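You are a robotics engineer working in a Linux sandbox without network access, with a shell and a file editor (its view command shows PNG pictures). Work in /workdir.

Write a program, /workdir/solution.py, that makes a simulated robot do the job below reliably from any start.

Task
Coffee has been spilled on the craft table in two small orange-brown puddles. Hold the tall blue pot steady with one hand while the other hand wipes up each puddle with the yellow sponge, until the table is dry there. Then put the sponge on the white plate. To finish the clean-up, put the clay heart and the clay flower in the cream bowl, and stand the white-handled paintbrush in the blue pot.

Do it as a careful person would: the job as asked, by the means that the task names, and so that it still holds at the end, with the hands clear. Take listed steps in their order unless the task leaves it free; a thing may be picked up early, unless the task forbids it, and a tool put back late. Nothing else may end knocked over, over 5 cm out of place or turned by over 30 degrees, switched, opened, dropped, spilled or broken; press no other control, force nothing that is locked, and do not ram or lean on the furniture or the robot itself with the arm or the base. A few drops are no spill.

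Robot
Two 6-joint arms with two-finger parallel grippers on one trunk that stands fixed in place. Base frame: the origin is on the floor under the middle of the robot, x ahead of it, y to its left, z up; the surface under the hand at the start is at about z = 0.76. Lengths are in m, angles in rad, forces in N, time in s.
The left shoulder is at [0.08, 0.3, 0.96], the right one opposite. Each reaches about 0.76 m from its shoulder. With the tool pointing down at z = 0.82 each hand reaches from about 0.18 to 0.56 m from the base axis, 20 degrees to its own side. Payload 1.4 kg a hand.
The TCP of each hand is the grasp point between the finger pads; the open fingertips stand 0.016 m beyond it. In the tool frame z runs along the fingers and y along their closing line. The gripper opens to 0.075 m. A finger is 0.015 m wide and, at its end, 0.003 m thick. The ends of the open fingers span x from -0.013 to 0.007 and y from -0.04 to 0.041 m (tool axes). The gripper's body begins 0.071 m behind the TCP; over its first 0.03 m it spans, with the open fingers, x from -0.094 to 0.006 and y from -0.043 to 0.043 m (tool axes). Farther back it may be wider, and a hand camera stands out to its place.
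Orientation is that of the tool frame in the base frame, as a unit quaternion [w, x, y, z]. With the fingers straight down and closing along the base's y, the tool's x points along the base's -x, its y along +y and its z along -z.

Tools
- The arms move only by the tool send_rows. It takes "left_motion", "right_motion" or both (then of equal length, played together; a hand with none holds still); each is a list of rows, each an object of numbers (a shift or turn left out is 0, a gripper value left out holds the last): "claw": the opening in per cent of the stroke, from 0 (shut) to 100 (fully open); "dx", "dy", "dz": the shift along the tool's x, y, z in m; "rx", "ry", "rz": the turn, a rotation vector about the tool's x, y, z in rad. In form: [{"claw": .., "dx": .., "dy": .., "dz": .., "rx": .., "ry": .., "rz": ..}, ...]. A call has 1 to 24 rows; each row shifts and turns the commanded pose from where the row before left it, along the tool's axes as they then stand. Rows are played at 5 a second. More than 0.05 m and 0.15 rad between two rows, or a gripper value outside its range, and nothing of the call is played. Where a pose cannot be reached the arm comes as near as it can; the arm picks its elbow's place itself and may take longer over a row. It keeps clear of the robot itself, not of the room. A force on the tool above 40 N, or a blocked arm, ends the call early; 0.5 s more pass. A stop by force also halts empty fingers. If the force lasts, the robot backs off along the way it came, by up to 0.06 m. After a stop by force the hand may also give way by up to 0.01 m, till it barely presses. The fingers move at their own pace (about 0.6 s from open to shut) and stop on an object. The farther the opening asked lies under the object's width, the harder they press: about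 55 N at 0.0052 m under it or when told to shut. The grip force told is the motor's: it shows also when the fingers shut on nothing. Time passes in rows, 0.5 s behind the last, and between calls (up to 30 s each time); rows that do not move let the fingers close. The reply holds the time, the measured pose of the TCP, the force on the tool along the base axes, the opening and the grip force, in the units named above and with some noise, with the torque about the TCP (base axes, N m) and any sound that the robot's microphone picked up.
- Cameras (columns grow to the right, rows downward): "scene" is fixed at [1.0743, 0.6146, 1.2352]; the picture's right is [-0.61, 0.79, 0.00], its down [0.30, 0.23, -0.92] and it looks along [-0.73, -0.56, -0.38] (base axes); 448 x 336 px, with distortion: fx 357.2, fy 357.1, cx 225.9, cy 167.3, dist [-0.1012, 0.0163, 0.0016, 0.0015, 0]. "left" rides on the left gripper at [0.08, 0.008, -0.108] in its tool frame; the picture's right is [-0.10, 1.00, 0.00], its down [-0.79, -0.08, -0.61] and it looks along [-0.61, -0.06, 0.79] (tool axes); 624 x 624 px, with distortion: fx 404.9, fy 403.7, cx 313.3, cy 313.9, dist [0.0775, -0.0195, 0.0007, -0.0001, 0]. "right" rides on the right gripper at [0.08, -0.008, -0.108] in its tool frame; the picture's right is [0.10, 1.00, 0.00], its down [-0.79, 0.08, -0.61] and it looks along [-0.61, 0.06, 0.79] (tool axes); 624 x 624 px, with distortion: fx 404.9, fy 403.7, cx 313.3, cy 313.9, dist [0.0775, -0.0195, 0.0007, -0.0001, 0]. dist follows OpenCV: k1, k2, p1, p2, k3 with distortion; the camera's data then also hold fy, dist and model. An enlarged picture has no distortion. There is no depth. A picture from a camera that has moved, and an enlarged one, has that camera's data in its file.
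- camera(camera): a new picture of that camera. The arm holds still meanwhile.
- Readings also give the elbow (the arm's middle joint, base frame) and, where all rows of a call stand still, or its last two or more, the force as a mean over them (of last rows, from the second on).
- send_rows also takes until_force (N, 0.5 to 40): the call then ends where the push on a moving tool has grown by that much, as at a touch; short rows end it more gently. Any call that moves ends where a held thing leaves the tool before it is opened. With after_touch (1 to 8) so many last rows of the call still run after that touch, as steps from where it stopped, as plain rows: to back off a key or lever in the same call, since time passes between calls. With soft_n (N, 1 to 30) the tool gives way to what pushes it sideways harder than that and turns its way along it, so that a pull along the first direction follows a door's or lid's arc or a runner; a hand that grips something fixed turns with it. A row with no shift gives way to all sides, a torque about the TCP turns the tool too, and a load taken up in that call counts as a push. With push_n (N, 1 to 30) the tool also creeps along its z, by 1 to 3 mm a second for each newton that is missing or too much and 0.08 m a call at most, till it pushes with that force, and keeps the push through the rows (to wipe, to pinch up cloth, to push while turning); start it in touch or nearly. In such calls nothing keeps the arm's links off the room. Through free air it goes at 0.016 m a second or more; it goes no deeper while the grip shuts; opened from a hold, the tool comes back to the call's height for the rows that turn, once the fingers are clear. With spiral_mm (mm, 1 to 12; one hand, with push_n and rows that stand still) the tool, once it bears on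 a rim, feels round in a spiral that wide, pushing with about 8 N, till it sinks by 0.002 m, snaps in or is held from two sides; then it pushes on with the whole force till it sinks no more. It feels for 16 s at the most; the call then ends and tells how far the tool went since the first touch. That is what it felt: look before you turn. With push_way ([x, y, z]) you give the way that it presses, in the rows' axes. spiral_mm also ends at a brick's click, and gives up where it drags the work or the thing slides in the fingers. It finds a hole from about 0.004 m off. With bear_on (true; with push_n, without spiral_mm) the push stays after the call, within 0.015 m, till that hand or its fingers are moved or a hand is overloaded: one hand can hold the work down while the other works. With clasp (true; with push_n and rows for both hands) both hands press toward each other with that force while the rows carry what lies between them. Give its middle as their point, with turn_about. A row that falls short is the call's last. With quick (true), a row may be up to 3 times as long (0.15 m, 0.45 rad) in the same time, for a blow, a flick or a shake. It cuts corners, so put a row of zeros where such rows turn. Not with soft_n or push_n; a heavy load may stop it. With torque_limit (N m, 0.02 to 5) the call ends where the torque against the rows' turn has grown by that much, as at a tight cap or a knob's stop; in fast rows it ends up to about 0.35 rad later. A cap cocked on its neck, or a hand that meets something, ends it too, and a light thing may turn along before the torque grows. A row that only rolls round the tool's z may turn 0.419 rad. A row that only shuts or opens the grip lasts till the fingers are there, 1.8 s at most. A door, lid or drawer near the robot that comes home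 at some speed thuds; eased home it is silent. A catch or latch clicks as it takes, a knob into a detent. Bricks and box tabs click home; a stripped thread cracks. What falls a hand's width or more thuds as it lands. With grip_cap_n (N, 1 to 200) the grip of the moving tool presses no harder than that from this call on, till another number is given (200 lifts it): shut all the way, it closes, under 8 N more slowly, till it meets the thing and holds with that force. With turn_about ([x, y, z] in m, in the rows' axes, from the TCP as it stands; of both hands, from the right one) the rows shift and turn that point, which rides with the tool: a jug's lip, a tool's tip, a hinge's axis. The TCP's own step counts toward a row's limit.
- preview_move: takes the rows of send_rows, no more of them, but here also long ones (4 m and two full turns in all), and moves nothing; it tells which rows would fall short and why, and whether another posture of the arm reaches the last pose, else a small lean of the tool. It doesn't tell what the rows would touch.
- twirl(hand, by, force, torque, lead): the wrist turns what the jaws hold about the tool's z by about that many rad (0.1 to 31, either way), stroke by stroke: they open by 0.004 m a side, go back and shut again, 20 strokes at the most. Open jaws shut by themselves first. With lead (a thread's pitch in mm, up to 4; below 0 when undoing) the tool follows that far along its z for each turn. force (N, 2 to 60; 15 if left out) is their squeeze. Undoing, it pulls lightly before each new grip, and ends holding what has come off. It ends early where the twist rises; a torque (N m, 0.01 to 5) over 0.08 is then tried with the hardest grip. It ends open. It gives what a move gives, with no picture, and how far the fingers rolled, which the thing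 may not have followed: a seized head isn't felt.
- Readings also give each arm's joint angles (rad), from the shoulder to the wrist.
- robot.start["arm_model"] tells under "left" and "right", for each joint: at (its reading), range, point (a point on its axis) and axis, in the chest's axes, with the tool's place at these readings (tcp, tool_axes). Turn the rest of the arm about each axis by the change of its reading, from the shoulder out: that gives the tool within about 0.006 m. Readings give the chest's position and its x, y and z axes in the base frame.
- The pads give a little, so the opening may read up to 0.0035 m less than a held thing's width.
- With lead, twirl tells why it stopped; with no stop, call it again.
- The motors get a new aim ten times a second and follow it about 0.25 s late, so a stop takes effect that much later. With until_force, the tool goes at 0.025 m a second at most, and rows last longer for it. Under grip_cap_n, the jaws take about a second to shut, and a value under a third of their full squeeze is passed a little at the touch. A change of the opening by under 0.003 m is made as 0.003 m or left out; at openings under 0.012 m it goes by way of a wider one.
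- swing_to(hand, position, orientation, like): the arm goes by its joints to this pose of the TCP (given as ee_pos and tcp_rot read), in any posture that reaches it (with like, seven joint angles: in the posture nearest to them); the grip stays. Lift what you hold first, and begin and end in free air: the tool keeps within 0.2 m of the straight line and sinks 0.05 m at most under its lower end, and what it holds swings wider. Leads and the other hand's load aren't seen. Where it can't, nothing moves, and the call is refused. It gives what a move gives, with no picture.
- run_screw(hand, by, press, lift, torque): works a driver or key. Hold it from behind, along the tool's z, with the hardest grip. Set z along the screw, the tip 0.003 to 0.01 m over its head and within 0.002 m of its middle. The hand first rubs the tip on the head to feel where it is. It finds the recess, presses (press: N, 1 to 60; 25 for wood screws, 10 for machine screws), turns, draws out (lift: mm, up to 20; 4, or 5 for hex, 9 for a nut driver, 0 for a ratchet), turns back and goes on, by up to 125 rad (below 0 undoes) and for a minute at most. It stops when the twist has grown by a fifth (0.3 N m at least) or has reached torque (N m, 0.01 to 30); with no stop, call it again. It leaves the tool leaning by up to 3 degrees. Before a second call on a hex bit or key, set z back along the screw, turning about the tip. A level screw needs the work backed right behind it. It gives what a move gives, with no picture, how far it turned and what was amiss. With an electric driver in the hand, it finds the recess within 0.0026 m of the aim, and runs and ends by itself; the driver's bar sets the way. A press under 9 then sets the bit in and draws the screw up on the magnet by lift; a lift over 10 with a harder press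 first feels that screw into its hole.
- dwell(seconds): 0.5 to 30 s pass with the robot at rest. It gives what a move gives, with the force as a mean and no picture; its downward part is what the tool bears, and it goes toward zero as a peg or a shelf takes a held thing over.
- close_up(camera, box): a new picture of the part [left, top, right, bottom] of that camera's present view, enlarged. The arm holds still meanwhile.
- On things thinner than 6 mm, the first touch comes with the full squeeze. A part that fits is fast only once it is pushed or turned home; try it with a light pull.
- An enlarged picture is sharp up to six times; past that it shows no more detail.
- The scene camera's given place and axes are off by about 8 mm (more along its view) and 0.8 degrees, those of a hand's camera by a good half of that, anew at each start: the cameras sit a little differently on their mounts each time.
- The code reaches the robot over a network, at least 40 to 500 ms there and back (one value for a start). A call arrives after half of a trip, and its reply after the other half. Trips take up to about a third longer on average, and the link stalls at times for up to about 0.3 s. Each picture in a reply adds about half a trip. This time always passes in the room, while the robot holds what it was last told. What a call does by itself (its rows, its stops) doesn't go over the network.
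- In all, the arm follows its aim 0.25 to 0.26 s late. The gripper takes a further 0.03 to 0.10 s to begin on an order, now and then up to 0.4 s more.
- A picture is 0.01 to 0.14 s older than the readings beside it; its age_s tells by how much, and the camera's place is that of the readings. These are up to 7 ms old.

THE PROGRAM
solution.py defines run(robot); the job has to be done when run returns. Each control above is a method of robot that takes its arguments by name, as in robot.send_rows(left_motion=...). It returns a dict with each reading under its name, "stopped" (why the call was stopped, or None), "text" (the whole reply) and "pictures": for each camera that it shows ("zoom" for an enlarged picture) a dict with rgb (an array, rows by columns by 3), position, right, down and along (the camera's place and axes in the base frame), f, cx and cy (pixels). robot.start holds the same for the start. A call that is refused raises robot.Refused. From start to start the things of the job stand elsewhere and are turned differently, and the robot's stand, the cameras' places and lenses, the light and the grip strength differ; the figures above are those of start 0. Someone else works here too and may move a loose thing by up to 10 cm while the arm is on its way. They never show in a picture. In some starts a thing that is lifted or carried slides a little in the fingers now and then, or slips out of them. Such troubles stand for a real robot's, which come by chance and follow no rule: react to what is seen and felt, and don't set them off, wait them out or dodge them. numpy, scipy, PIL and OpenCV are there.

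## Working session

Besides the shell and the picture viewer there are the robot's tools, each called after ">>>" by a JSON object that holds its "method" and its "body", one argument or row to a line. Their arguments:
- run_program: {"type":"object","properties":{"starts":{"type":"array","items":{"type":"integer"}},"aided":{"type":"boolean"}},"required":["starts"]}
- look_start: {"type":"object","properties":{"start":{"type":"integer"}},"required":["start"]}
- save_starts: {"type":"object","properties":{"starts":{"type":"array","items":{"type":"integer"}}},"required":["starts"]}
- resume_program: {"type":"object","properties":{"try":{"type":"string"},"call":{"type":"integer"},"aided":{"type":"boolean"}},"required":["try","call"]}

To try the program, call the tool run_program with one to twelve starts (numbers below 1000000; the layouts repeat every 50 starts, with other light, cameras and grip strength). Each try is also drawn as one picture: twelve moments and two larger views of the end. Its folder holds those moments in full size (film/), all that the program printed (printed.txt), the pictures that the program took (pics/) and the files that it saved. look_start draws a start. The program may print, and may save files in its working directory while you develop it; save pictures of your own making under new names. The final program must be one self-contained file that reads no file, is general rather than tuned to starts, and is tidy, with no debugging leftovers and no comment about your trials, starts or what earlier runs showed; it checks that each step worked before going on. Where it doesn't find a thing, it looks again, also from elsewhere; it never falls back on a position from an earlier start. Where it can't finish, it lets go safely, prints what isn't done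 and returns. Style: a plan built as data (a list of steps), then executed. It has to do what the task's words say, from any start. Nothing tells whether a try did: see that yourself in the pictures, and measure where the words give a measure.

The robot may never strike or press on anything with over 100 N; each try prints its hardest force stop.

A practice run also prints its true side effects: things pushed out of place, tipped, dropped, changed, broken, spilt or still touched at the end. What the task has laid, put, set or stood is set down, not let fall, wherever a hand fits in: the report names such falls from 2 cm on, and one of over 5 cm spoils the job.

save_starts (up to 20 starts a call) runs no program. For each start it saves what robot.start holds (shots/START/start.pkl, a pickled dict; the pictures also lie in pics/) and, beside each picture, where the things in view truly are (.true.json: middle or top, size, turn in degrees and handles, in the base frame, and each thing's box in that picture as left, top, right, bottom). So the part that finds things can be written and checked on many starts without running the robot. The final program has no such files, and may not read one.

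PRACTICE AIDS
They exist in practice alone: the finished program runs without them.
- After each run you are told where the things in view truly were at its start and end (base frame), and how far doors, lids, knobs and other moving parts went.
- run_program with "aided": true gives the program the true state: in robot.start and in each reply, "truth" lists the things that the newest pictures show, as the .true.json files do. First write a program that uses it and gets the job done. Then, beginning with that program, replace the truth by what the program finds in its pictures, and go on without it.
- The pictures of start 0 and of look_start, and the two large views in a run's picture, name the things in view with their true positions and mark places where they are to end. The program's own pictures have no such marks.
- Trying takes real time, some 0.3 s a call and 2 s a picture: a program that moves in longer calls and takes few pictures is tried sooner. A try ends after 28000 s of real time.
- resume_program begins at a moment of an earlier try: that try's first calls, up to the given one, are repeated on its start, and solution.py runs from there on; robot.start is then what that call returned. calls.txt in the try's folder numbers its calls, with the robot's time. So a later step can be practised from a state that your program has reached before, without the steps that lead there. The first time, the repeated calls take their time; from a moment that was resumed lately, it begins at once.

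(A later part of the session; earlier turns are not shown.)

```bash
cd /workdir && cat parts/p8_steps.py
```

```text
# ------------------------------------------------------------------------ handling

DESTINATION = {"sponge": "plate", "heart": "bowl", "flower": "bowl", "brush": "pot"}


def filling(job, dish):
    return sum(SHAPES[name].level for name in job.put_away if DESTINATION[name] == dish.name)


def destination(job, name):
    place = locate(job, DESTINATION[name])
    return standing_in(place) if name == "brush" else lying_in(name, place, filling(job, place))


def holds(arm):
    """Whether the fingers still feel what they have taken."""
    return bool(arm.grasp) and arm.squeeze > 2 and arm.opening > 0.0025


def close_on(job, arm, grasp):
    """Hover over a thing, look at it once more, come down round it and shut the fingers on it."""
    handling = HANDLING[grasp.name]
    arm.open_to(min(arm.opening, grasp.opening))
    job.move(arm, approach(job.things[grasp.name].pose @ grasp.hold)[0])
    arm.open_to(grasp.opening)
    hover, above, pose = approach(confirm(job, grasp.name, look(job, arm)).pose @ grasp.hold)
    arm.way_out = [above, hover]
    arm.follow(above)
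    arm.settle(above, 0.003)
    confirm(job, grasp.name, look(job, arm))
    arm.slide(pose)
    arm.settle(pose, 0.002)
    if arm.pose[2, 3] - pose[2, 3] < 0.005:
        arm.grip(handling.shut_to, handling.force)
        arm.grasp = grasp
    if not holds(arm) or abs(arm.opening - (handling.shut_to or grasp.width)) > 0.008:
        arm.grasp = None
        job.lose(grasp.name, job.things[grasp.name].xy)
        arm.open_to(grasp.opening)
        raise Trouble(f"the fingers did not get round the {grasp.name}")


def pick_up(job, arm, grasp):
    close_on(job, arm, grasp)
    del job.things[grasp.name]
    arm.withdraw()
    if not holds(arm):
        raise Trouble(f"the {grasp.name} did not come up")


def way_to(job, arm, target):
    cost, way = job.best_way(arm, arm.grasp, target)
    if not np.isfinite(cost):
        name = arm.grasp.name
        let_go(job)
        raise Trouble(f"the {name} cannot be brought there in this grasp")
    return way


def set_down(job, arm, way, check=lambda: None):
    """Lower what the hand holds until it rests, let go and come away; check is called on the way."""
    grasp = arm.grasp
    arm.way_out = [way[0]]
    for leg in (way[:2], way[2:-1]):
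        arm.follow(*leg)
        check()
    for depth in np.arange(0, 0.026, 0.005):
        goal = shift(z=-depth) @ way[-1]
        arm.slide(goal)
        if depth and arm.pose[2, 3] - goal[2, 3] > 0.003:
            break
    if not holds(arm):
        raise Trouble(f"the {grasp.name} slipped")
    arm.grasp = None
    job.lose(grasp.name, (arm.pose @ np.linalg.inv(grasp.hold))[:2, 3])
    arm.grip(grasp.release)
    if (arm.pose @ np.linalg.inv(grasp.hold))[2, 0] > 0.7:      # a standing thing is left sideways
        arm.open_to(0.04)
        arm.way_out = [way[-1] @ shift(z=-0.06)]
    arm.withdraw()


def park(job, arm, target):
    cost, way = job.best_way(arm, arm.grasp, target)
    if not np.isfinite(cost):
        raise Stuck(f"there is no room to put the {arm.grasp.name} down")
    job.move(arm, way[0])
    set_down(job, arm, way)


def release_pot(job):
    arm = job.holder("pot")
    if arm:
        opening, arm.grasp = arm.grasp.opening, None
        arm.grip(opening)
        arm.withdraw()


def rest(job, arm):
    if joint_distance(arm.model.joints(rest_pose(arm.hand)) - arm.aim) > 0.05:
        job.move(arm, rest_pose(arm.hand))


def rearrange(job, thing, arms, targets):
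    """Make a thing graspable: lay it elsewhere, or push it clear, or else ease the pot away from it."""
    parking = job.parking(thing.name, arms, targets())
    _, arm, grasp = job.best_grasp(thing, job.free_arms(), [parking])
    if arm:
        pick_up(job, arm, grasp)
        park(job, arm, parking)
        return
    _, arm, way = job.best_push(thing, arms, targets())
    if arm:
        arm.open_to(0.0)
        job.move(arm, way[0])
        arm.way_out = [way[-2], way[-2] @ np.linalg.inv(way[2]) @ way[0]]
        job.lose(thing.name, thing.xy + (way[-1] - way[2])[:2, 3])
        arm.follow(way[1])
        arm.settle(way[2], 0.002)
        arm.slide(way[-1], 0.005)
        arm.slide(way[-1])
        arm.withdraw()
        return
    aside = job.pot_aside(thing, arms, targets)
    _, arm, grasp = job.best_grasp(job.things["pot"], job.free_arms(), [aside])
    if not arm:
        raise Stuck(f"there is no way to grasp the {thing.name}")
    close_on(job, arm, grasp)
    end = way_to(job, arm, aside)[-1]
    job.lose("pot", (end @ np.linalg.inv(grasp.hold))[:2, 3])
    arm.slide(shift(z=0.003) @ arm.pose)
    arm.slide(shift(z=0.003) @ end, 0.004)
    arm.slide(shift(z=-0.002) @ end)
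    arm.way_out = list(approach(end)[1::-1])
    release_pot(job)
    locate(job, "pot")


def take(job, name, arms, targets):
    """Pick a thing up so that it can be brought to what targets() lists; returns the arm that holds it."""
    for _ in range(6):
        if job.holder(name):
            return job.holder(name)
        thing, places = locate(job, name), targets()
        clear_hands(job)
        _, arm, grasp = job.best_grasp(thing, arms, places)
        if arm:
            pick_up(job, arm, grasp)
        elif job.holder("pot"):
            release_pot(job)
        else:
            rearrange(job, thing, arms, targets)
    raise Stuck(f"the {name} is too hard to get at")


def lies_in_place(job, name):
    """Whether a thing that has been put away is seen there."""
    place = job.things[DESTINATION[name]]
    base = HOLLOWS[place.name][0][1] + filling(job, place)
    reach = SHAPES[place.name].size + SHAPES[name].size
    for _ in range(4):
        if name == "brush":
            view = look_at(job, disc(place.xy, 0.07, TABLE + 0.16), job.free_arms(), "pot")
            if brush_scores(view, leaning_in(place)).max() > 0.55:
                return True
        else:
            view = look_at(job, disc(place.xy, 0.05, TABLE + base + 0.02), job.free_arms())
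            thing = find(name, [view], [], (place.xy - reach, place.xy + reach), base)
            if thing.is_sure(0.7, 0.87) and norm(thing.xy - place.xy) < 0.55 * SHAPES[place.name].size:
                return True
    return False


# --------------------------------------------------------------------------- steps

def survey(job):
    views = calibrate(job)
    job.things, job.lost = {}, {}
    for name in SHAPES:
        thing = find(name, views, job.besides(*job.lost))
        if thing.is_sure():
            job.things[name] = thing
        else:
            job.lose(name, thing.xy)
    bare = find_bare_table(views, job.besides(*job.lost))
    if bare is None:
        raise Trouble("the table's edges are not seen")
    job.bare = bare
    for name in SHAPES:
        locate(job, name)
    job.pot_home = job.things["pot"].xy
    job.puddles = find_puddles(views, job.besides(), bare)[:2]
    if len(job.puddles) < 2:
        raise Trouble("the two puddles are not seen")


def take_sponge(job):
    def targets():
        return [*(wiping(puddle, job.besides("sponge")) for puddle in job.puddles), destination(job, "sponge")]

    hand = "left" if job.puddles[0][:, 1].mean() > locate(job, "pot").xy[1] else "right"
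    return take(job, "sponge", [job.arms[hand]], targets)


def hold_pot(job):
    wiper = take_sponge(job)
    if job.holder("pot"):
        return
    ways = [way_to(job, wiper, wiping(puddle, job.besides())) for puddle in job.puddles]
    job.reserved = arm_balls(wiper.hand, np.array(ways), wiper.balls).reshape(-1, 4)
    _, arm, grasp = job.best_grasp(job.things["pot"], [job.other(wiper)], [])
    job.reserved = job.reserved[:0]
    if not arm:
        raise Stuck("there is no way to hold the pot")
    close_on(job, arm, grasp)
    job.pot_home = job.things["pot"].xy


def wipe_puddles(job):
    while job.puddles:
        wet = job.puddles[0]
        for faintest in (0.05, 0.08, 0.12, 0.12):
            recover(job)
            hold_pot(job)
            arm = job.holder("sponge")
            hover, *corners = way_to(job, arm, wiping(wet, job.besides()))
            a, b, c, d = shift(z=-0.012) @ corners
            job.move(arm, hover)
            arm.way_out = [hover]
            arm.follow(a, b, c, d, a, c, b, d, c, b, a, d, a, step=0.008)
            arm.withdraw()
            wet = wet_points(job, job.puddles[0], faintest)
            if not len(wet):
                break
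        else:
            raise Trouble("a puddle is still wet")
        job.puddles.pop(0)


def put_away(job, name):
    place = DESTINATION[name]
    arm = watcher = take(job, name, job.free_arms(), lambda: [destination(job, name)])
    target = destination(job, name)
    rest(job, job.other(arm))
    job.move(arm, way_to(job, arm, target)[0])
    if name == "brush":
        watcher = job.other(arm)
        view = look_at(job, np.vstack([job.things[place].rim, apply(arm.pose, arm.grasp.load[::4])]), [watcher], place)
    else:
        view = look(job, watcher)
    confirm(job, place, view)
    set_down(job, arm, way_to(job, arm, destination(job, name)), lambda: confirm(job, place, look(job, watcher)))
    if name == "brush":
        job.things[place].contents = (STANDING_BRUSH,)
    if not lies_in_place(job, name):
        job.lose(place, job.things[place].xy)
        raise Trouble(f"the {name} is not seen in its place")
    del job.lost[name], job.things[name]
    job.put_away.append(name)


def clear_hands(job):
    for arm in job.free_arms():
        rest(job, arm)


def let_go(job):
    release_pot(job)
    for arm in job.arms.values():
        if arm.grasp:
            rest(job, job.other(arm))
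            park(job, arm, job.parking(arm.grasp.name, [arm], []))


def recover(job):
    """Note what has left the fingers, and come away from the table."""
    for arm in job.arms.values():
        if arm.grasp:
            arm.read(job.robot.dwell(seconds=0.5))
            if not holds(arm):
                job.lose(arm.grasp.name, (arm.pose @ np.linalg.inv(arm.grasp.hold))[:2, 3])
                arm.grasp = None
    for arm in job.free_arms():
        arm.withdraw()
```

```bash
cd /workdir && cat dev/trace.py dev/lib.py dev/ed.py dev/show.py dev/calls.py dev/build.sh; ls runs | tr '\n' ' '; df -h /workdir | tail -1
```

```text
# ---- dev tracing
import pickle as _pickle, time as _time
_N=dict(pot='brush pot',bowl='cereal bowl',plate='side plate',sponge='sponge',flower='clay flower',heart='clay heart',brush='flat paintbrush')
_G={'views':[],'job':None,'r':None}
def _p(*a): print(f"[{_G['r'].n}]",*a)
def _th(t): return f'{t.name}({t.xy[0]:.3f},{t.xy[1]:.3f},{wrap(t.yaw)/DEG:.0f}) s{t.score/max(t.in_view,.01):.2f} v{t.in_view:.2f}'
class _Rec:
    def __init__(s, r):
        s._r=r; s.start=r.start; s.Refused=r.Refused; s.log=[]; s.truth={}; s.n=0; _G['r']=s; s._t(r.start)
    def _t(s, rep):
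        job=_G['job']
        for t in rep.get('truth') or []:
            if not(isinstance(t,dict) and 'centre' in t): continue
            n=next((k for k,v in _N.items() if v==t['name']),None)
            if not n: continue
            c=np.array(t['centre']); old=s.truth.get(n); s.truth[n]=c; arm=job and job.holder(n)
            if arm and n!='pot':
                if arm.hand+'_ee_pos' not in rep: continue
                import copy; arm=copy.copy(arm); arm.read(rep)
                e=apply(np.linalg.inv(arm.pose),c[None])[0]-apply(np.linalg.inv(arm.grasp.hold),np.array([[0,0,SHAPES[n].solids[-1][3]/2]]))[0]
                if norm(e-_G.get(('e',n),1))>.004:
                    _G['e',n]=e; _p('   inhand',n,(e*1e3).round(),'tilt',t.get('tilt'),round(np.degrees(np.arccos((arm.pose@np.linalg.inv(arm.grasp.hold))[2,2]))),'w',arm.opening,'at',c)
            elif old is not None and norm(c-old)>.006: _p('   TRUTH moved',n,old,c,t.get('yaw'),t.get('tilt'))
    def __getattr__(s, name):
        def call(**kw):
            assert s.n<380,'too long'
            rep=getattr(s._r,name)(**kw); s.n+=1; s.log.append((name,kw,{k:v for k,v in rep.items() if k!='pictures'})); s._t(rep)
            return rep
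        return call
def _wrap(name,post):
    f=globals()[name]
    def g(*a,**k):
        r=f(*a,**k); post(r,*a,**k); return r
    globals()[name]=g
def _see(r,*a,**k):
    o=_G.get('see')
    if not(o and o[0]==_G['r'].n and o[1].name==r.name and norm(o[1].xy-r.xy)<.003): _p('   see',_th(r))
    _G['see']=(_G['r'].n,r)
_wrap('refine',_see)
_wrap('fit_arms',lambda r,v,m,t:_p('cal miss',round(r[1]*1e3,2),'views',len({*m[0],*m[1]}),len(v),list(t)))
_wrap('calibrate',lambda r,*a:_G['views'].extend((0,v) for v in r))
_wrap('wet_points',lambda r,*a:_p('   wet',len(r)))
_wrap('find_puddles',lambda r,v,t,b:_p('puddles',[(len(p),p.mean(0).round(3).tolist()) for p in r],b) or _G.update(puddles=list(r)))
_ji=Job.__init__
def _j(s,r): _ji(s,r); _G['job']=s
Job.__init__=_j
_wrap('look',lambda v,*a:_G['views'].append((_G['r'].n,v)))
_wrap('brush_scores',lambda r,*a:_p('   brush score',r.max().round(2)))
_co=close_on
def close_on(job,arm,g,*a):
    _p('grasp',g.name,arm.hand,f'w{g.width*1e3:.0f} tilt{np.degrees(np.arcsin(-g.hold[2,0])):.0f} c{g.cost:.1f}',g.hold[:2,3]); _co(job,arm,g,*a); _p(f'   held w{arm.opening*1e3:.1f} F{arm.squeeze}')
_cs=carry_out
def carry_out(job,step): _p('STEP',step.text); return _cs(job,step)
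_run=run
def run(robot):
    import sys,io
    np.set_printoptions(precision=3,suppress=True,linewidth=190)
    r=_Rec(robot); real=sys.stdout; sys.stdout=buf=io.StringIO()
    try: _run(r)
    finally:
        sys.stdout=real; open('trace.txt','w').write(buf.getvalue())
        print('\n'.join(l for l in buf.getvalue().split('\n') if l and l[0]!='['))
        _pickle.dump(dict(log=r.log,views=[(n,{k:(cv2.imencode('.png',x)[1] if k in('rgb','free') else x) for k,x in v.__dict__.items()}) for n,v in _G['views']],puddles=_G.get('puddles'),cal={h:a.model.values for h,a in _G['job'].arms.items()}),open('log.pkl','wb')); print('cpu',round(_time.process_time()))
_ra=rearrange
def rearrange(job,t,*a): _p('REARRANGE',t.name); _ra(job,t,*a)
_sl=Arm.slide
def _s(s,pose,*a,**k):
    _sl(s,pose,*a,**k)
    if s.grasp: _p('     slide miss',((s.pose-pose)[:3,3]*1e3).round(1))
Arm.slide=_s
import glob,sys,pickle,json,time,os
sys.path.insert(0,'/workdir/dev')
_src=''.join(open(f).read() for f in sorted(glob.glob('/workdir/parts/p*.py')))
open(f'/tmp/all_parts.py','w').write(_src)
exec(compile(_src,'/tmp/all_parts.py','exec'))
np.set_printoptions(precision=4,suppress=True,linewidth=190)
from overview import truth
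from sheet import sheet
def load_views(run):
    views,M,tips=pickle.load(open(run+'/m.pkl','rb')); mod={h:ArmModel(h,v) for h,v in pickle.load(open(run+'/cal.pkl','rb')).items()}
    for v in views: v.pose=mod[v.hand].pose(v.joints)@mod[v.hand].mount()
    return views,mod
def load_run(run):
    d=pickle.load(open(run+'/log.pkl','rb')); V=[]
    for n,x in d['views']:
        v=View.__new__(View); v.__dict__={k:(cv2.imdecode(y,-1) if k in('rgb','free') else y) for k,y in x.items()}; v.n=n; V.append(v)
    d['views']=V; d['by']={v.n:v for v in V}; d['survey']=[v for v in V if v.n==0]; return d
import glob
def F(n): return glob.glob(f'/workdir/parts/p{n}_*.py')[0]
def sub(n,a,b):
    s=open(F(n)).read(); assert a in s,(n,a); open(F(n),'w').write(s.replace(a,b))
def span(n,a,b,new):
    "replace from the start of a up to (not including) b; b=None: to the end"
    s=open(F(n)).read(); i=s.index(a); j=s.index(b,i+1) if b else len(s); open(F(n),'w').write(s[:i]+new+s[j:])
# show.py RUN W n n n ... (call numbers; none = all looks) -> /tmp/a.png
from lib import *
def tile(ims,W,out='/tmp/a.png'):
    ims=[cv2.resize(i,(W,W),interpolation=cv2.INTER_AREA) for i in ims]; c=min(len(ims),1900//W); ims+=[ims[0]*0]*(-len(ims)%c)
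    cv2.imwrite(out,np.vstack([np.hstack(ims[k:k+c]) for k in range(0,len(ims),c)]))
def marked(v,t=''):
    im=v.rgb[...,::-1].copy(); cv2.drawContours(im,cv2.findContours(v.free,cv2.RETR_LIST,1)[0],-1,(255,0,255),1); cv2.putText(im,f'{t}{v.n}',(5,35),0,1.2,(0,255,0),3); return im
if __name__=='__main__':
    d=load_run('runs/'+sys.argv[1]); N=list(map(int,sys.argv[3:]))
    tile([marked(v) for v in d['views'] if (v.n in N if N else v.n)],int(sys.argv[2]))
# calls.py RUN hand a b
from lib import *
d=load_run('runs/'+sys.argv[1]); h=sys.argv[2]
for k in range(int(sys.argv[3])-1,int(sys.argv[4])):
    n,kw,r=d['log'][k]
    if n=='camera': print(k+1,n,kw); continue
    m=kw.get(h+'_motion')
    class R: start=r
    a=Arm(R,h); a.model=ArmModel(h,d['cal'][h])
    print(k+1,n,(f"claw {m[0]['claw']*.75:.1f}" if 'claw' in m[0] else len(m)) if m else '','w',r[h+'_grip_width'],'F',r[h+'_finger_force'],a.pose[:3,3],'z',a.pose[:3,2].round(2),'f',r[h+'_wrist_force'],(r['stopped'] or '')[:50],[l for l in r['text'].split('\n') if 'sound' in l or 'hear' in l])
# usage: build.sh [final]   (default: with tracing)
cd /workdir; cat parts/p*.py > solution.py; [ "$1" = final ] || cat dev/trace.py >> solution.py; python3 -c "import solution"
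003_start0 004_start0 005_start0 005_start3 005_start4 006_start4 007_start4 008_start0 008_start13 008_start16 008_start22 008_start26 008_start28 008_start3 008_start34 008_start38 008_start4 008_start6 008_start8 009_start0 010_start26 011_start26 012_start1 012_start5 013_start1 013_start16 013_start18 013_start22 013_start28 013_start5 014_start50 014_start52 014_start54 014_start57 014_start58 014_start63 014_start66 014_start68 014_start78 014_start80 014_start81 014_start88 /dev/vda        252G  3.7G   78G   5% /
```

```bash
cd /workdir && cat runs/014_start54/trace.txt | cut -c1-260 | head -90; cat runs/014_start54/printed.txt | cut -c1-250 | head -30
```

```text
[0] STEP look over the table
[28] cal miss 1.57 views 14 14 ['left', 'right']
[28]    see pot(0.471,-0.162,0) s1.06 v1.00
[28]    see bowl(0.484,-0.369,0) s0.68 v1.00
[28]    see plate(0.464,0.315,0) s1.02 v1.00
[28]    see sponge(0.480,0.135,176) s0.87 v1.00
[28]    see flower(0.629,-0.134,-178) s0.62 v1.00
[28]    see heart(0.637,-0.229,180) s0.82 v1.00
[28]    see brush(0.561,-0.124,89) s0.79 v1.00
[28] puddles [(951, [0.489, 0.019]), (871, [0.598, 0.09])] [0.348 0.664]
[28] STEP take the sponge
[30] grasp sponge left w60 tilt35 c0.2 [ 0.005 -0.   ]
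[32]    see sponge(0.485,0.136,176) s0.81 v1.00
[32]    see sponge(0.484,0.132,177) s0.81 v1.00
[35]    see sponge(0.486,0.132,177) s0.64 v0.98
[38]    held w37.2 F8.7
[39]    inhand sponge [ 6. -2.  0.] tilt None 1 w 0.0372 at [0.476 0.136 0.787]
take the sponge: stopped in row 4 (left hand): the held thing left the tool; the commanded pose is now the measured one
[40] STEP hold the pot steady
[41] grasp pot right w5 tilt10 c0.0 [-0.005 -0.033]
[44]    see pot(0.472,-0.159,0) s1.05 v0.86
[46]    see pot(0.472,-0.163,0) s1.09 v0.75
[51]    held w6.5 F45.4
[51] STEP wipe the puddles dry
[59]    inhand sponge [ 3. -3. -4.] tilt None 2 w 0.0372 at [ 0.499 -0.012  0.776]
[61]    inhand sponge [ 5. -2.  1.] tilt None 1 w 0.0372 at [0.508 0.038 0.786]
wipe the puddles dry: stopped in row 5 (left hand): the held thing left the tool; the commanded pose is now the measured one
[68]    inhand sponge [ 3. -2. -3.] tilt None 1 w 0.0372 at [ 0.495 -0.013  0.776]
[71]    inhand sponge [ 5. -1.  1.] tilt None 1 w 0.0372 at [0.508 0.039 0.786]
wipe the puddles dry: stopped in row 5 (left hand): the held thing left the tool; the commanded pose is now the measured one
[77]    inhand sponge [ 2. -3. -1.] tilt None 4 w 0.0372 at [0.482 0.012 0.777]
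[78]    inhand sponge [ 3.  2. -3.] tilt None 2 w 0.0372 at [ 0.496 -0.01   0.777]
[80]    inhand sponge [ 3. -2. -3.] tilt None 1 w 0.0372 at [0.517 0.028 0.777]
[81]    inhand sponge [ 4. -1.  1.] tilt None 2 w 0.0372 at [0.512 0.032 0.786]
wipe the puddles dry: stopped in row 5 (left hand): the held thing left the tool; the commanded pose is now the measured one
[88]    inhand sponge [ 2.  2. -2.] tilt None 1 w 0.0372 at [ 0.497 -0.01   0.777]
[90]    inhand sponge [ 5. -1. -2.] tilt None 2 w 0.0372 at [0.503 0.036 0.777]
wipe the puddles dry: stopped in row 16 (left hand): the held thing left the tool; the commanded pose is now the measured one
wipe the puddles dry: stopped in row 3 (left hand): the held thing left the tool; the commanded pose is now the measured one
[100]    inhand sponge [ 3.  2. -3.] tilt None 1 w 0.0372 at [ 0.497 -0.01   0.777]
[102]    inhand sponge [ 3. -2. -4.] tilt None 1 w 0.0372 at [0.517 0.029 0.777]
[103]    inhand sponge [ 5. -1.  1.] tilt None 2 w 0.0372 at [0.512 0.033 0.786]
wipe the puddles dry: stopped in row 5 (left hand): the held thing left the tool; the commanded pose is now the measured one
[110]    inhand sponge [ 3.  2. -3.] tilt None 1 w 0.0372 at [ 0.496 -0.01   0.777]
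wipe the puddles dry: stopped in row 16 (left hand): the held thing left the tool; the commanded pose is now the measured one
[115]    inhand sponge [ 5. -1.  1.] tilt None 0 w 0.0372 at [0.511 0.034 0.789]
wipe the puddles dry: stopped in row 3 (left hand): the held thing left the tool; the commanded pose is now the measured one
[115] STEP put down what is held
[124]      slide miss [ 2.  -0.7  3.7]
put down what is held: stopped in row 1 (left hand): the held thing left the tool; the commanded pose is now the measured one
put down what is held: stopped in row 3 (left hand): the held thing left the tool; the commanded pose is now the measured one
[132]      slide miss [ 1.2 -1.2  3.3]
[133]      slide miss [ 2.3 -0.7  5.4]
[135] STEP let go of the pot
[135] STEP put the sponge on the plate
[137]    see sponge(0.450,0.122,29) s0.91 v1.00
[138] grasp sponge left w60 tilt10 c0.0 [-0.005  0.   ]
[141]    see sponge(0.450,0.121,30) s0.85 v1.00
[144]    see sponge(0.449,0.125,28) s0.81 v0.97
[144]    see sponge(0.452,0.122,31) s0.81 v0.97
[147]    held w36.7 F10.1
[150]    see plate(0.463,0.314,0) s0.83 v0.38
[152]    see plate(0.466,0.313,0) s0.83 v0.40
[152]    see plate(0.463,0.315,0) s0.85 v0.39
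[154]    see plate(0.467,0.312,0) s0.84 v0.40
[155]      slide miss [ 1.1 -0.6  0. ]
[156]    inhand sponge [ 1. -3. -1.] tilt None 1 w 0.0367 at [0.464 0.312 0.784]
[156]      slide miss [ 1.1 -0.3  2.8]
[157]      slide miss [ 0.9 -0.3  3.8]
[161]    see sponge(0.462,0.314,-1) s0.96 v0.98
[161] STEP put the clay heart in the bowl
[162] grasp heart right w53 tilt30 c2.2 [0.    0.001]
[165]    see heart(0.636,-0.229,179) s0.92 v1.00
[170]    see heart(0.637,-0.226,179) s0.94 v0.99
[173]    held w53.0 F28.6
[174]    inhand heart [-3.  3.  3.] tilt 2 1 w 0.053 at [ 0.613 -0.235  0.82 ]
[177]    see bowl(0.485,-0.365,0) s0.87 v0.66
[178]    inhand heart [-4. -1.  3.] tilt 13 13 w 0.053 at [ 0.491 -0.371  0.837]
[179]    see bowl(0.484,-0.364,0) s0.88 v0.64
[181]    see bowl(0.484,-0.363,0) s0.83 v0.54
[182]      slide miss [-1.3 -2.   1.9]
[183]      slide miss [-1.1 -1.7  6.4]
[187]    see heart(0.485,-0.366,-152) s0.74 v1.00
[187] STEP put the clay flower in the bowl
[188] grasp flower right w52 tilt30 c1.2 [ 0.026 -0.015]
[192]    see flower(0.629,-0.135,-179) s0.64 v1.00
[197]    see flower(0.629,-0.132,-179) s0.54 v0.96
[200]    held w53.3 F40.0
[201]    inhand flower [-0.  4.  1.] tilt 2 2 w 0.0533 at [ 0.606 -0.132  0.827]
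[204]    see bowl(0.484,-0.371,0) s0.74 v0.64
take the sponge: stopped in row 4 (left hand): the held thing left the tool; the commanded pose is now the measured one
wipe the puddles dry: stopped in row 5 (left hand): the held thing left the tool; the commanded pose is now the measured one
wipe the puddles dry: stopped in row 5 (left hand): the held thing left the tool; the commanded pose is now the measured one
wipe the puddles dry: stopped in row 5 (left hand): the held thing left the tool; the commanded pose is now the measured one
wipe the puddles dry: stopped in row 16 (left hand): the held thing left the tool; the commanded pose is now the measured one
wipe the puddles dry: stopped in row 3 (left hand): the held thing left the tool; the commanded pose is now the measured one
wipe the puddles dry: stopped in row 5 (left hand): the held thing left the tool; the commanded pose is now the measured one
wipe the puddles dry: stopped in row 16 (left hand): the held thing left the tool; the commanded pose is now the measured one
wipe the puddles dry: stopped in row 3 (left hand): the held thing left the tool; the commanded pose is now the measured one
put down what is held: stopped in row 1 (left hand): the held thing left the tool; the commanded pose is now the measured one
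put down what is held: stopped in row 3 (left hand): the held thing left the tool; the commanded pose is now the measured one
Not done: wipe the puddles dry
cpu 54
```

```bash
cd /workdir && grep -n "" runs/014_start81/trace.txt | cut -c1-220 | sed -n 40,90p
```

```text
40:[97]    see plate(0.513,0.463,0) s0.62 v0.31
41:[98]      slide miss [1.9 0.1 0.4]
42:[99]      slide miss [2.4 1.1 4.3]
43:[103]    see sponge(0.504,0.472,136) s0.87 v0.99
44:[103] STEP put the clay heart in the bowl
45:[104] grasp heart right w54 tilt40 c1.9 [ 0.013 -0.002]
46:[108]    see heart(0.687,-0.179,-179) s0.89 v1.00
47:[112]    see heart(0.687,-0.180,-179) s0.83 v1.00
48:[116]    held w54.0 F27.1
49:[117]    inhand heart [0. 3. 3.] tilt 2 1 w 0.054 at [ 0.659 -0.171  0.82 ]
50:[119]    inhand heart [-2.  6.  6.] tilt 13 12 w 0.054 at [ 0.513 -0.364  0.863]
51:[120]    see bowl(0.512,-0.369,0) s0.84 v0.68
52:[122]    see bowl(0.514,-0.366,0) s0.72 v0.64
53:[124]    see bowl(0.516,-0.366,0) s0.83 v0.51
54:[125]      slide miss [ 0.2 -1.1  3.7]
55:[126]    inhand heart [-3.  2.  4.] tilt 2 12 w 0.054 at [ 0.513 -0.364  0.775]
56:[126]      slide miss [-1.3 -0.8  1.6]
57:[127]      slide miss [-1.  -0.2  6.2]
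58:[129]    TRUTH moved heart [ 0.513 -0.364  0.774] [ 0.499 -0.36   0.836] -124.0 4
59:[129]    TRUTH moved bowl [ 0.512 -0.367  0.794] [ 0.5   -0.363  0.856] -127.0 4
60:[130]    TRUTH moved heart [ 0.499 -0.36   0.836] [ 0.481 -0.336  0.866] -100.0 29
61:[130]    TRUTH moved bowl [ 0.5   -0.363  0.856] [ 0.483 -0.33   0.886] -100.0 29
62:[131]    see heart(0.495,-0.277,21) s0.26 v0.92
63:[132]    TRUTH moved heart [ 0.481 -0.336  0.866] [ 0.471 -0.348  0.857] -71.0 29
64:[132]    TRUTH moved bowl [ 0.483 -0.33   0.886] [ 0.47  -0.342  0.876] -71.0 29
65:[133]    see heart(0.572,-0.259,101) s0.62 v0.75
66:[134]    TRUTH moved heart [ 0.471 -0.348  0.857] [ 0.478 -0.336  0.862] -100.0 30
67:[134]    TRUTH moved bowl [ 0.47  -0.342  0.876] [ 0.479 -0.331  0.882] -99.0 30
68:[135]    see heart(0.491,-0.276,16) s0.25 v0.93
69:[136]    TRUTH moved heart [ 0.478 -0.336  0.862] [ 0.469 -0.348  0.855] -71.0 30
70:[136]    TRUTH moved bowl [ 0.479 -0.331  0.882] [ 0.468 -0.342  0.875] -71.0 30
71:[137]    see heart(0.569,-0.258,102) s0.63 v0.74
72:put the clay heart in the bowl: the heart is not seen in its place
73:[138]    TRUTH moved heart [ 0.469 -0.348  0.855] [ 0.494 -0.37   0.858] 144.0 29
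74:[138]    TRUTH moved bowl [ 0.468 -0.342  0.875] [ 0.494 -0.379  0.877] 144.0 29
75:[139]    TRUTH moved heart [ 0.494 -0.37   0.858] [ 0.516 -0.381  0.853] 110.0 30
76:[139]    TRUTH moved bowl [ 0.494 -0.379  0.877] [ 0.512 -0.389  0.872] 111.0 30
77:[140]    see heart(0.672,-0.445,-162) s0.61 v0.76
78:[141]    TRUTH moved heart [ 0.516 -0.381  0.853] [ 0.589 -0.462  0.889] 136.0 39
79:[141]    TRUTH moved bowl [ 0.512 -0.389  0.872] [ 0.582 -0.472  0.904] 131.0 39
80:[142]    see heart(0.737,-0.349,-113) s0.61 v0.88
81:[143]    TRUTH moved heart [ 0.587 -0.462  0.888] [ 0.508 -0.384  0.843] 119.0 32
82:[143]    TRUTH moved bowl [ 0.582 -0.472  0.904] [ 0.51  -0.393  0.861] 110.0 32
83:[144]    see heart(0.620,-0.420,105) s0.65 v0.71
84:[145]    TRUTH moved heart [ 0.508 -0.384  0.843] [ 0.572 -0.404  0.897] 108.0 32
85:[145]    TRUTH moved bowl [ 0.51  -0.393  0.861] [ 0.568 -0.412  0.915] 99.0 32
86:[146]    see heart(0.770,-0.434,-13) s0.58 v0.96
87:[147]    TRUTH moved heart [ 0.572 -0.404  0.897] [ 0.566 -0.343  0.893] 84.0 32
88:[147]    TRUTH moved bowl [ 0.568 -0.412  0.915] [ 0.559 -0.348  0.91 ] 75.0 32
89:[148]    see heart(0.690,-0.593,158) s0.54 v0.90
90:[149]    TRUTH moved heart [ 0.566 -0.343  0.893] [ 0.506 -0.272  0.902] 88.0 30
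```

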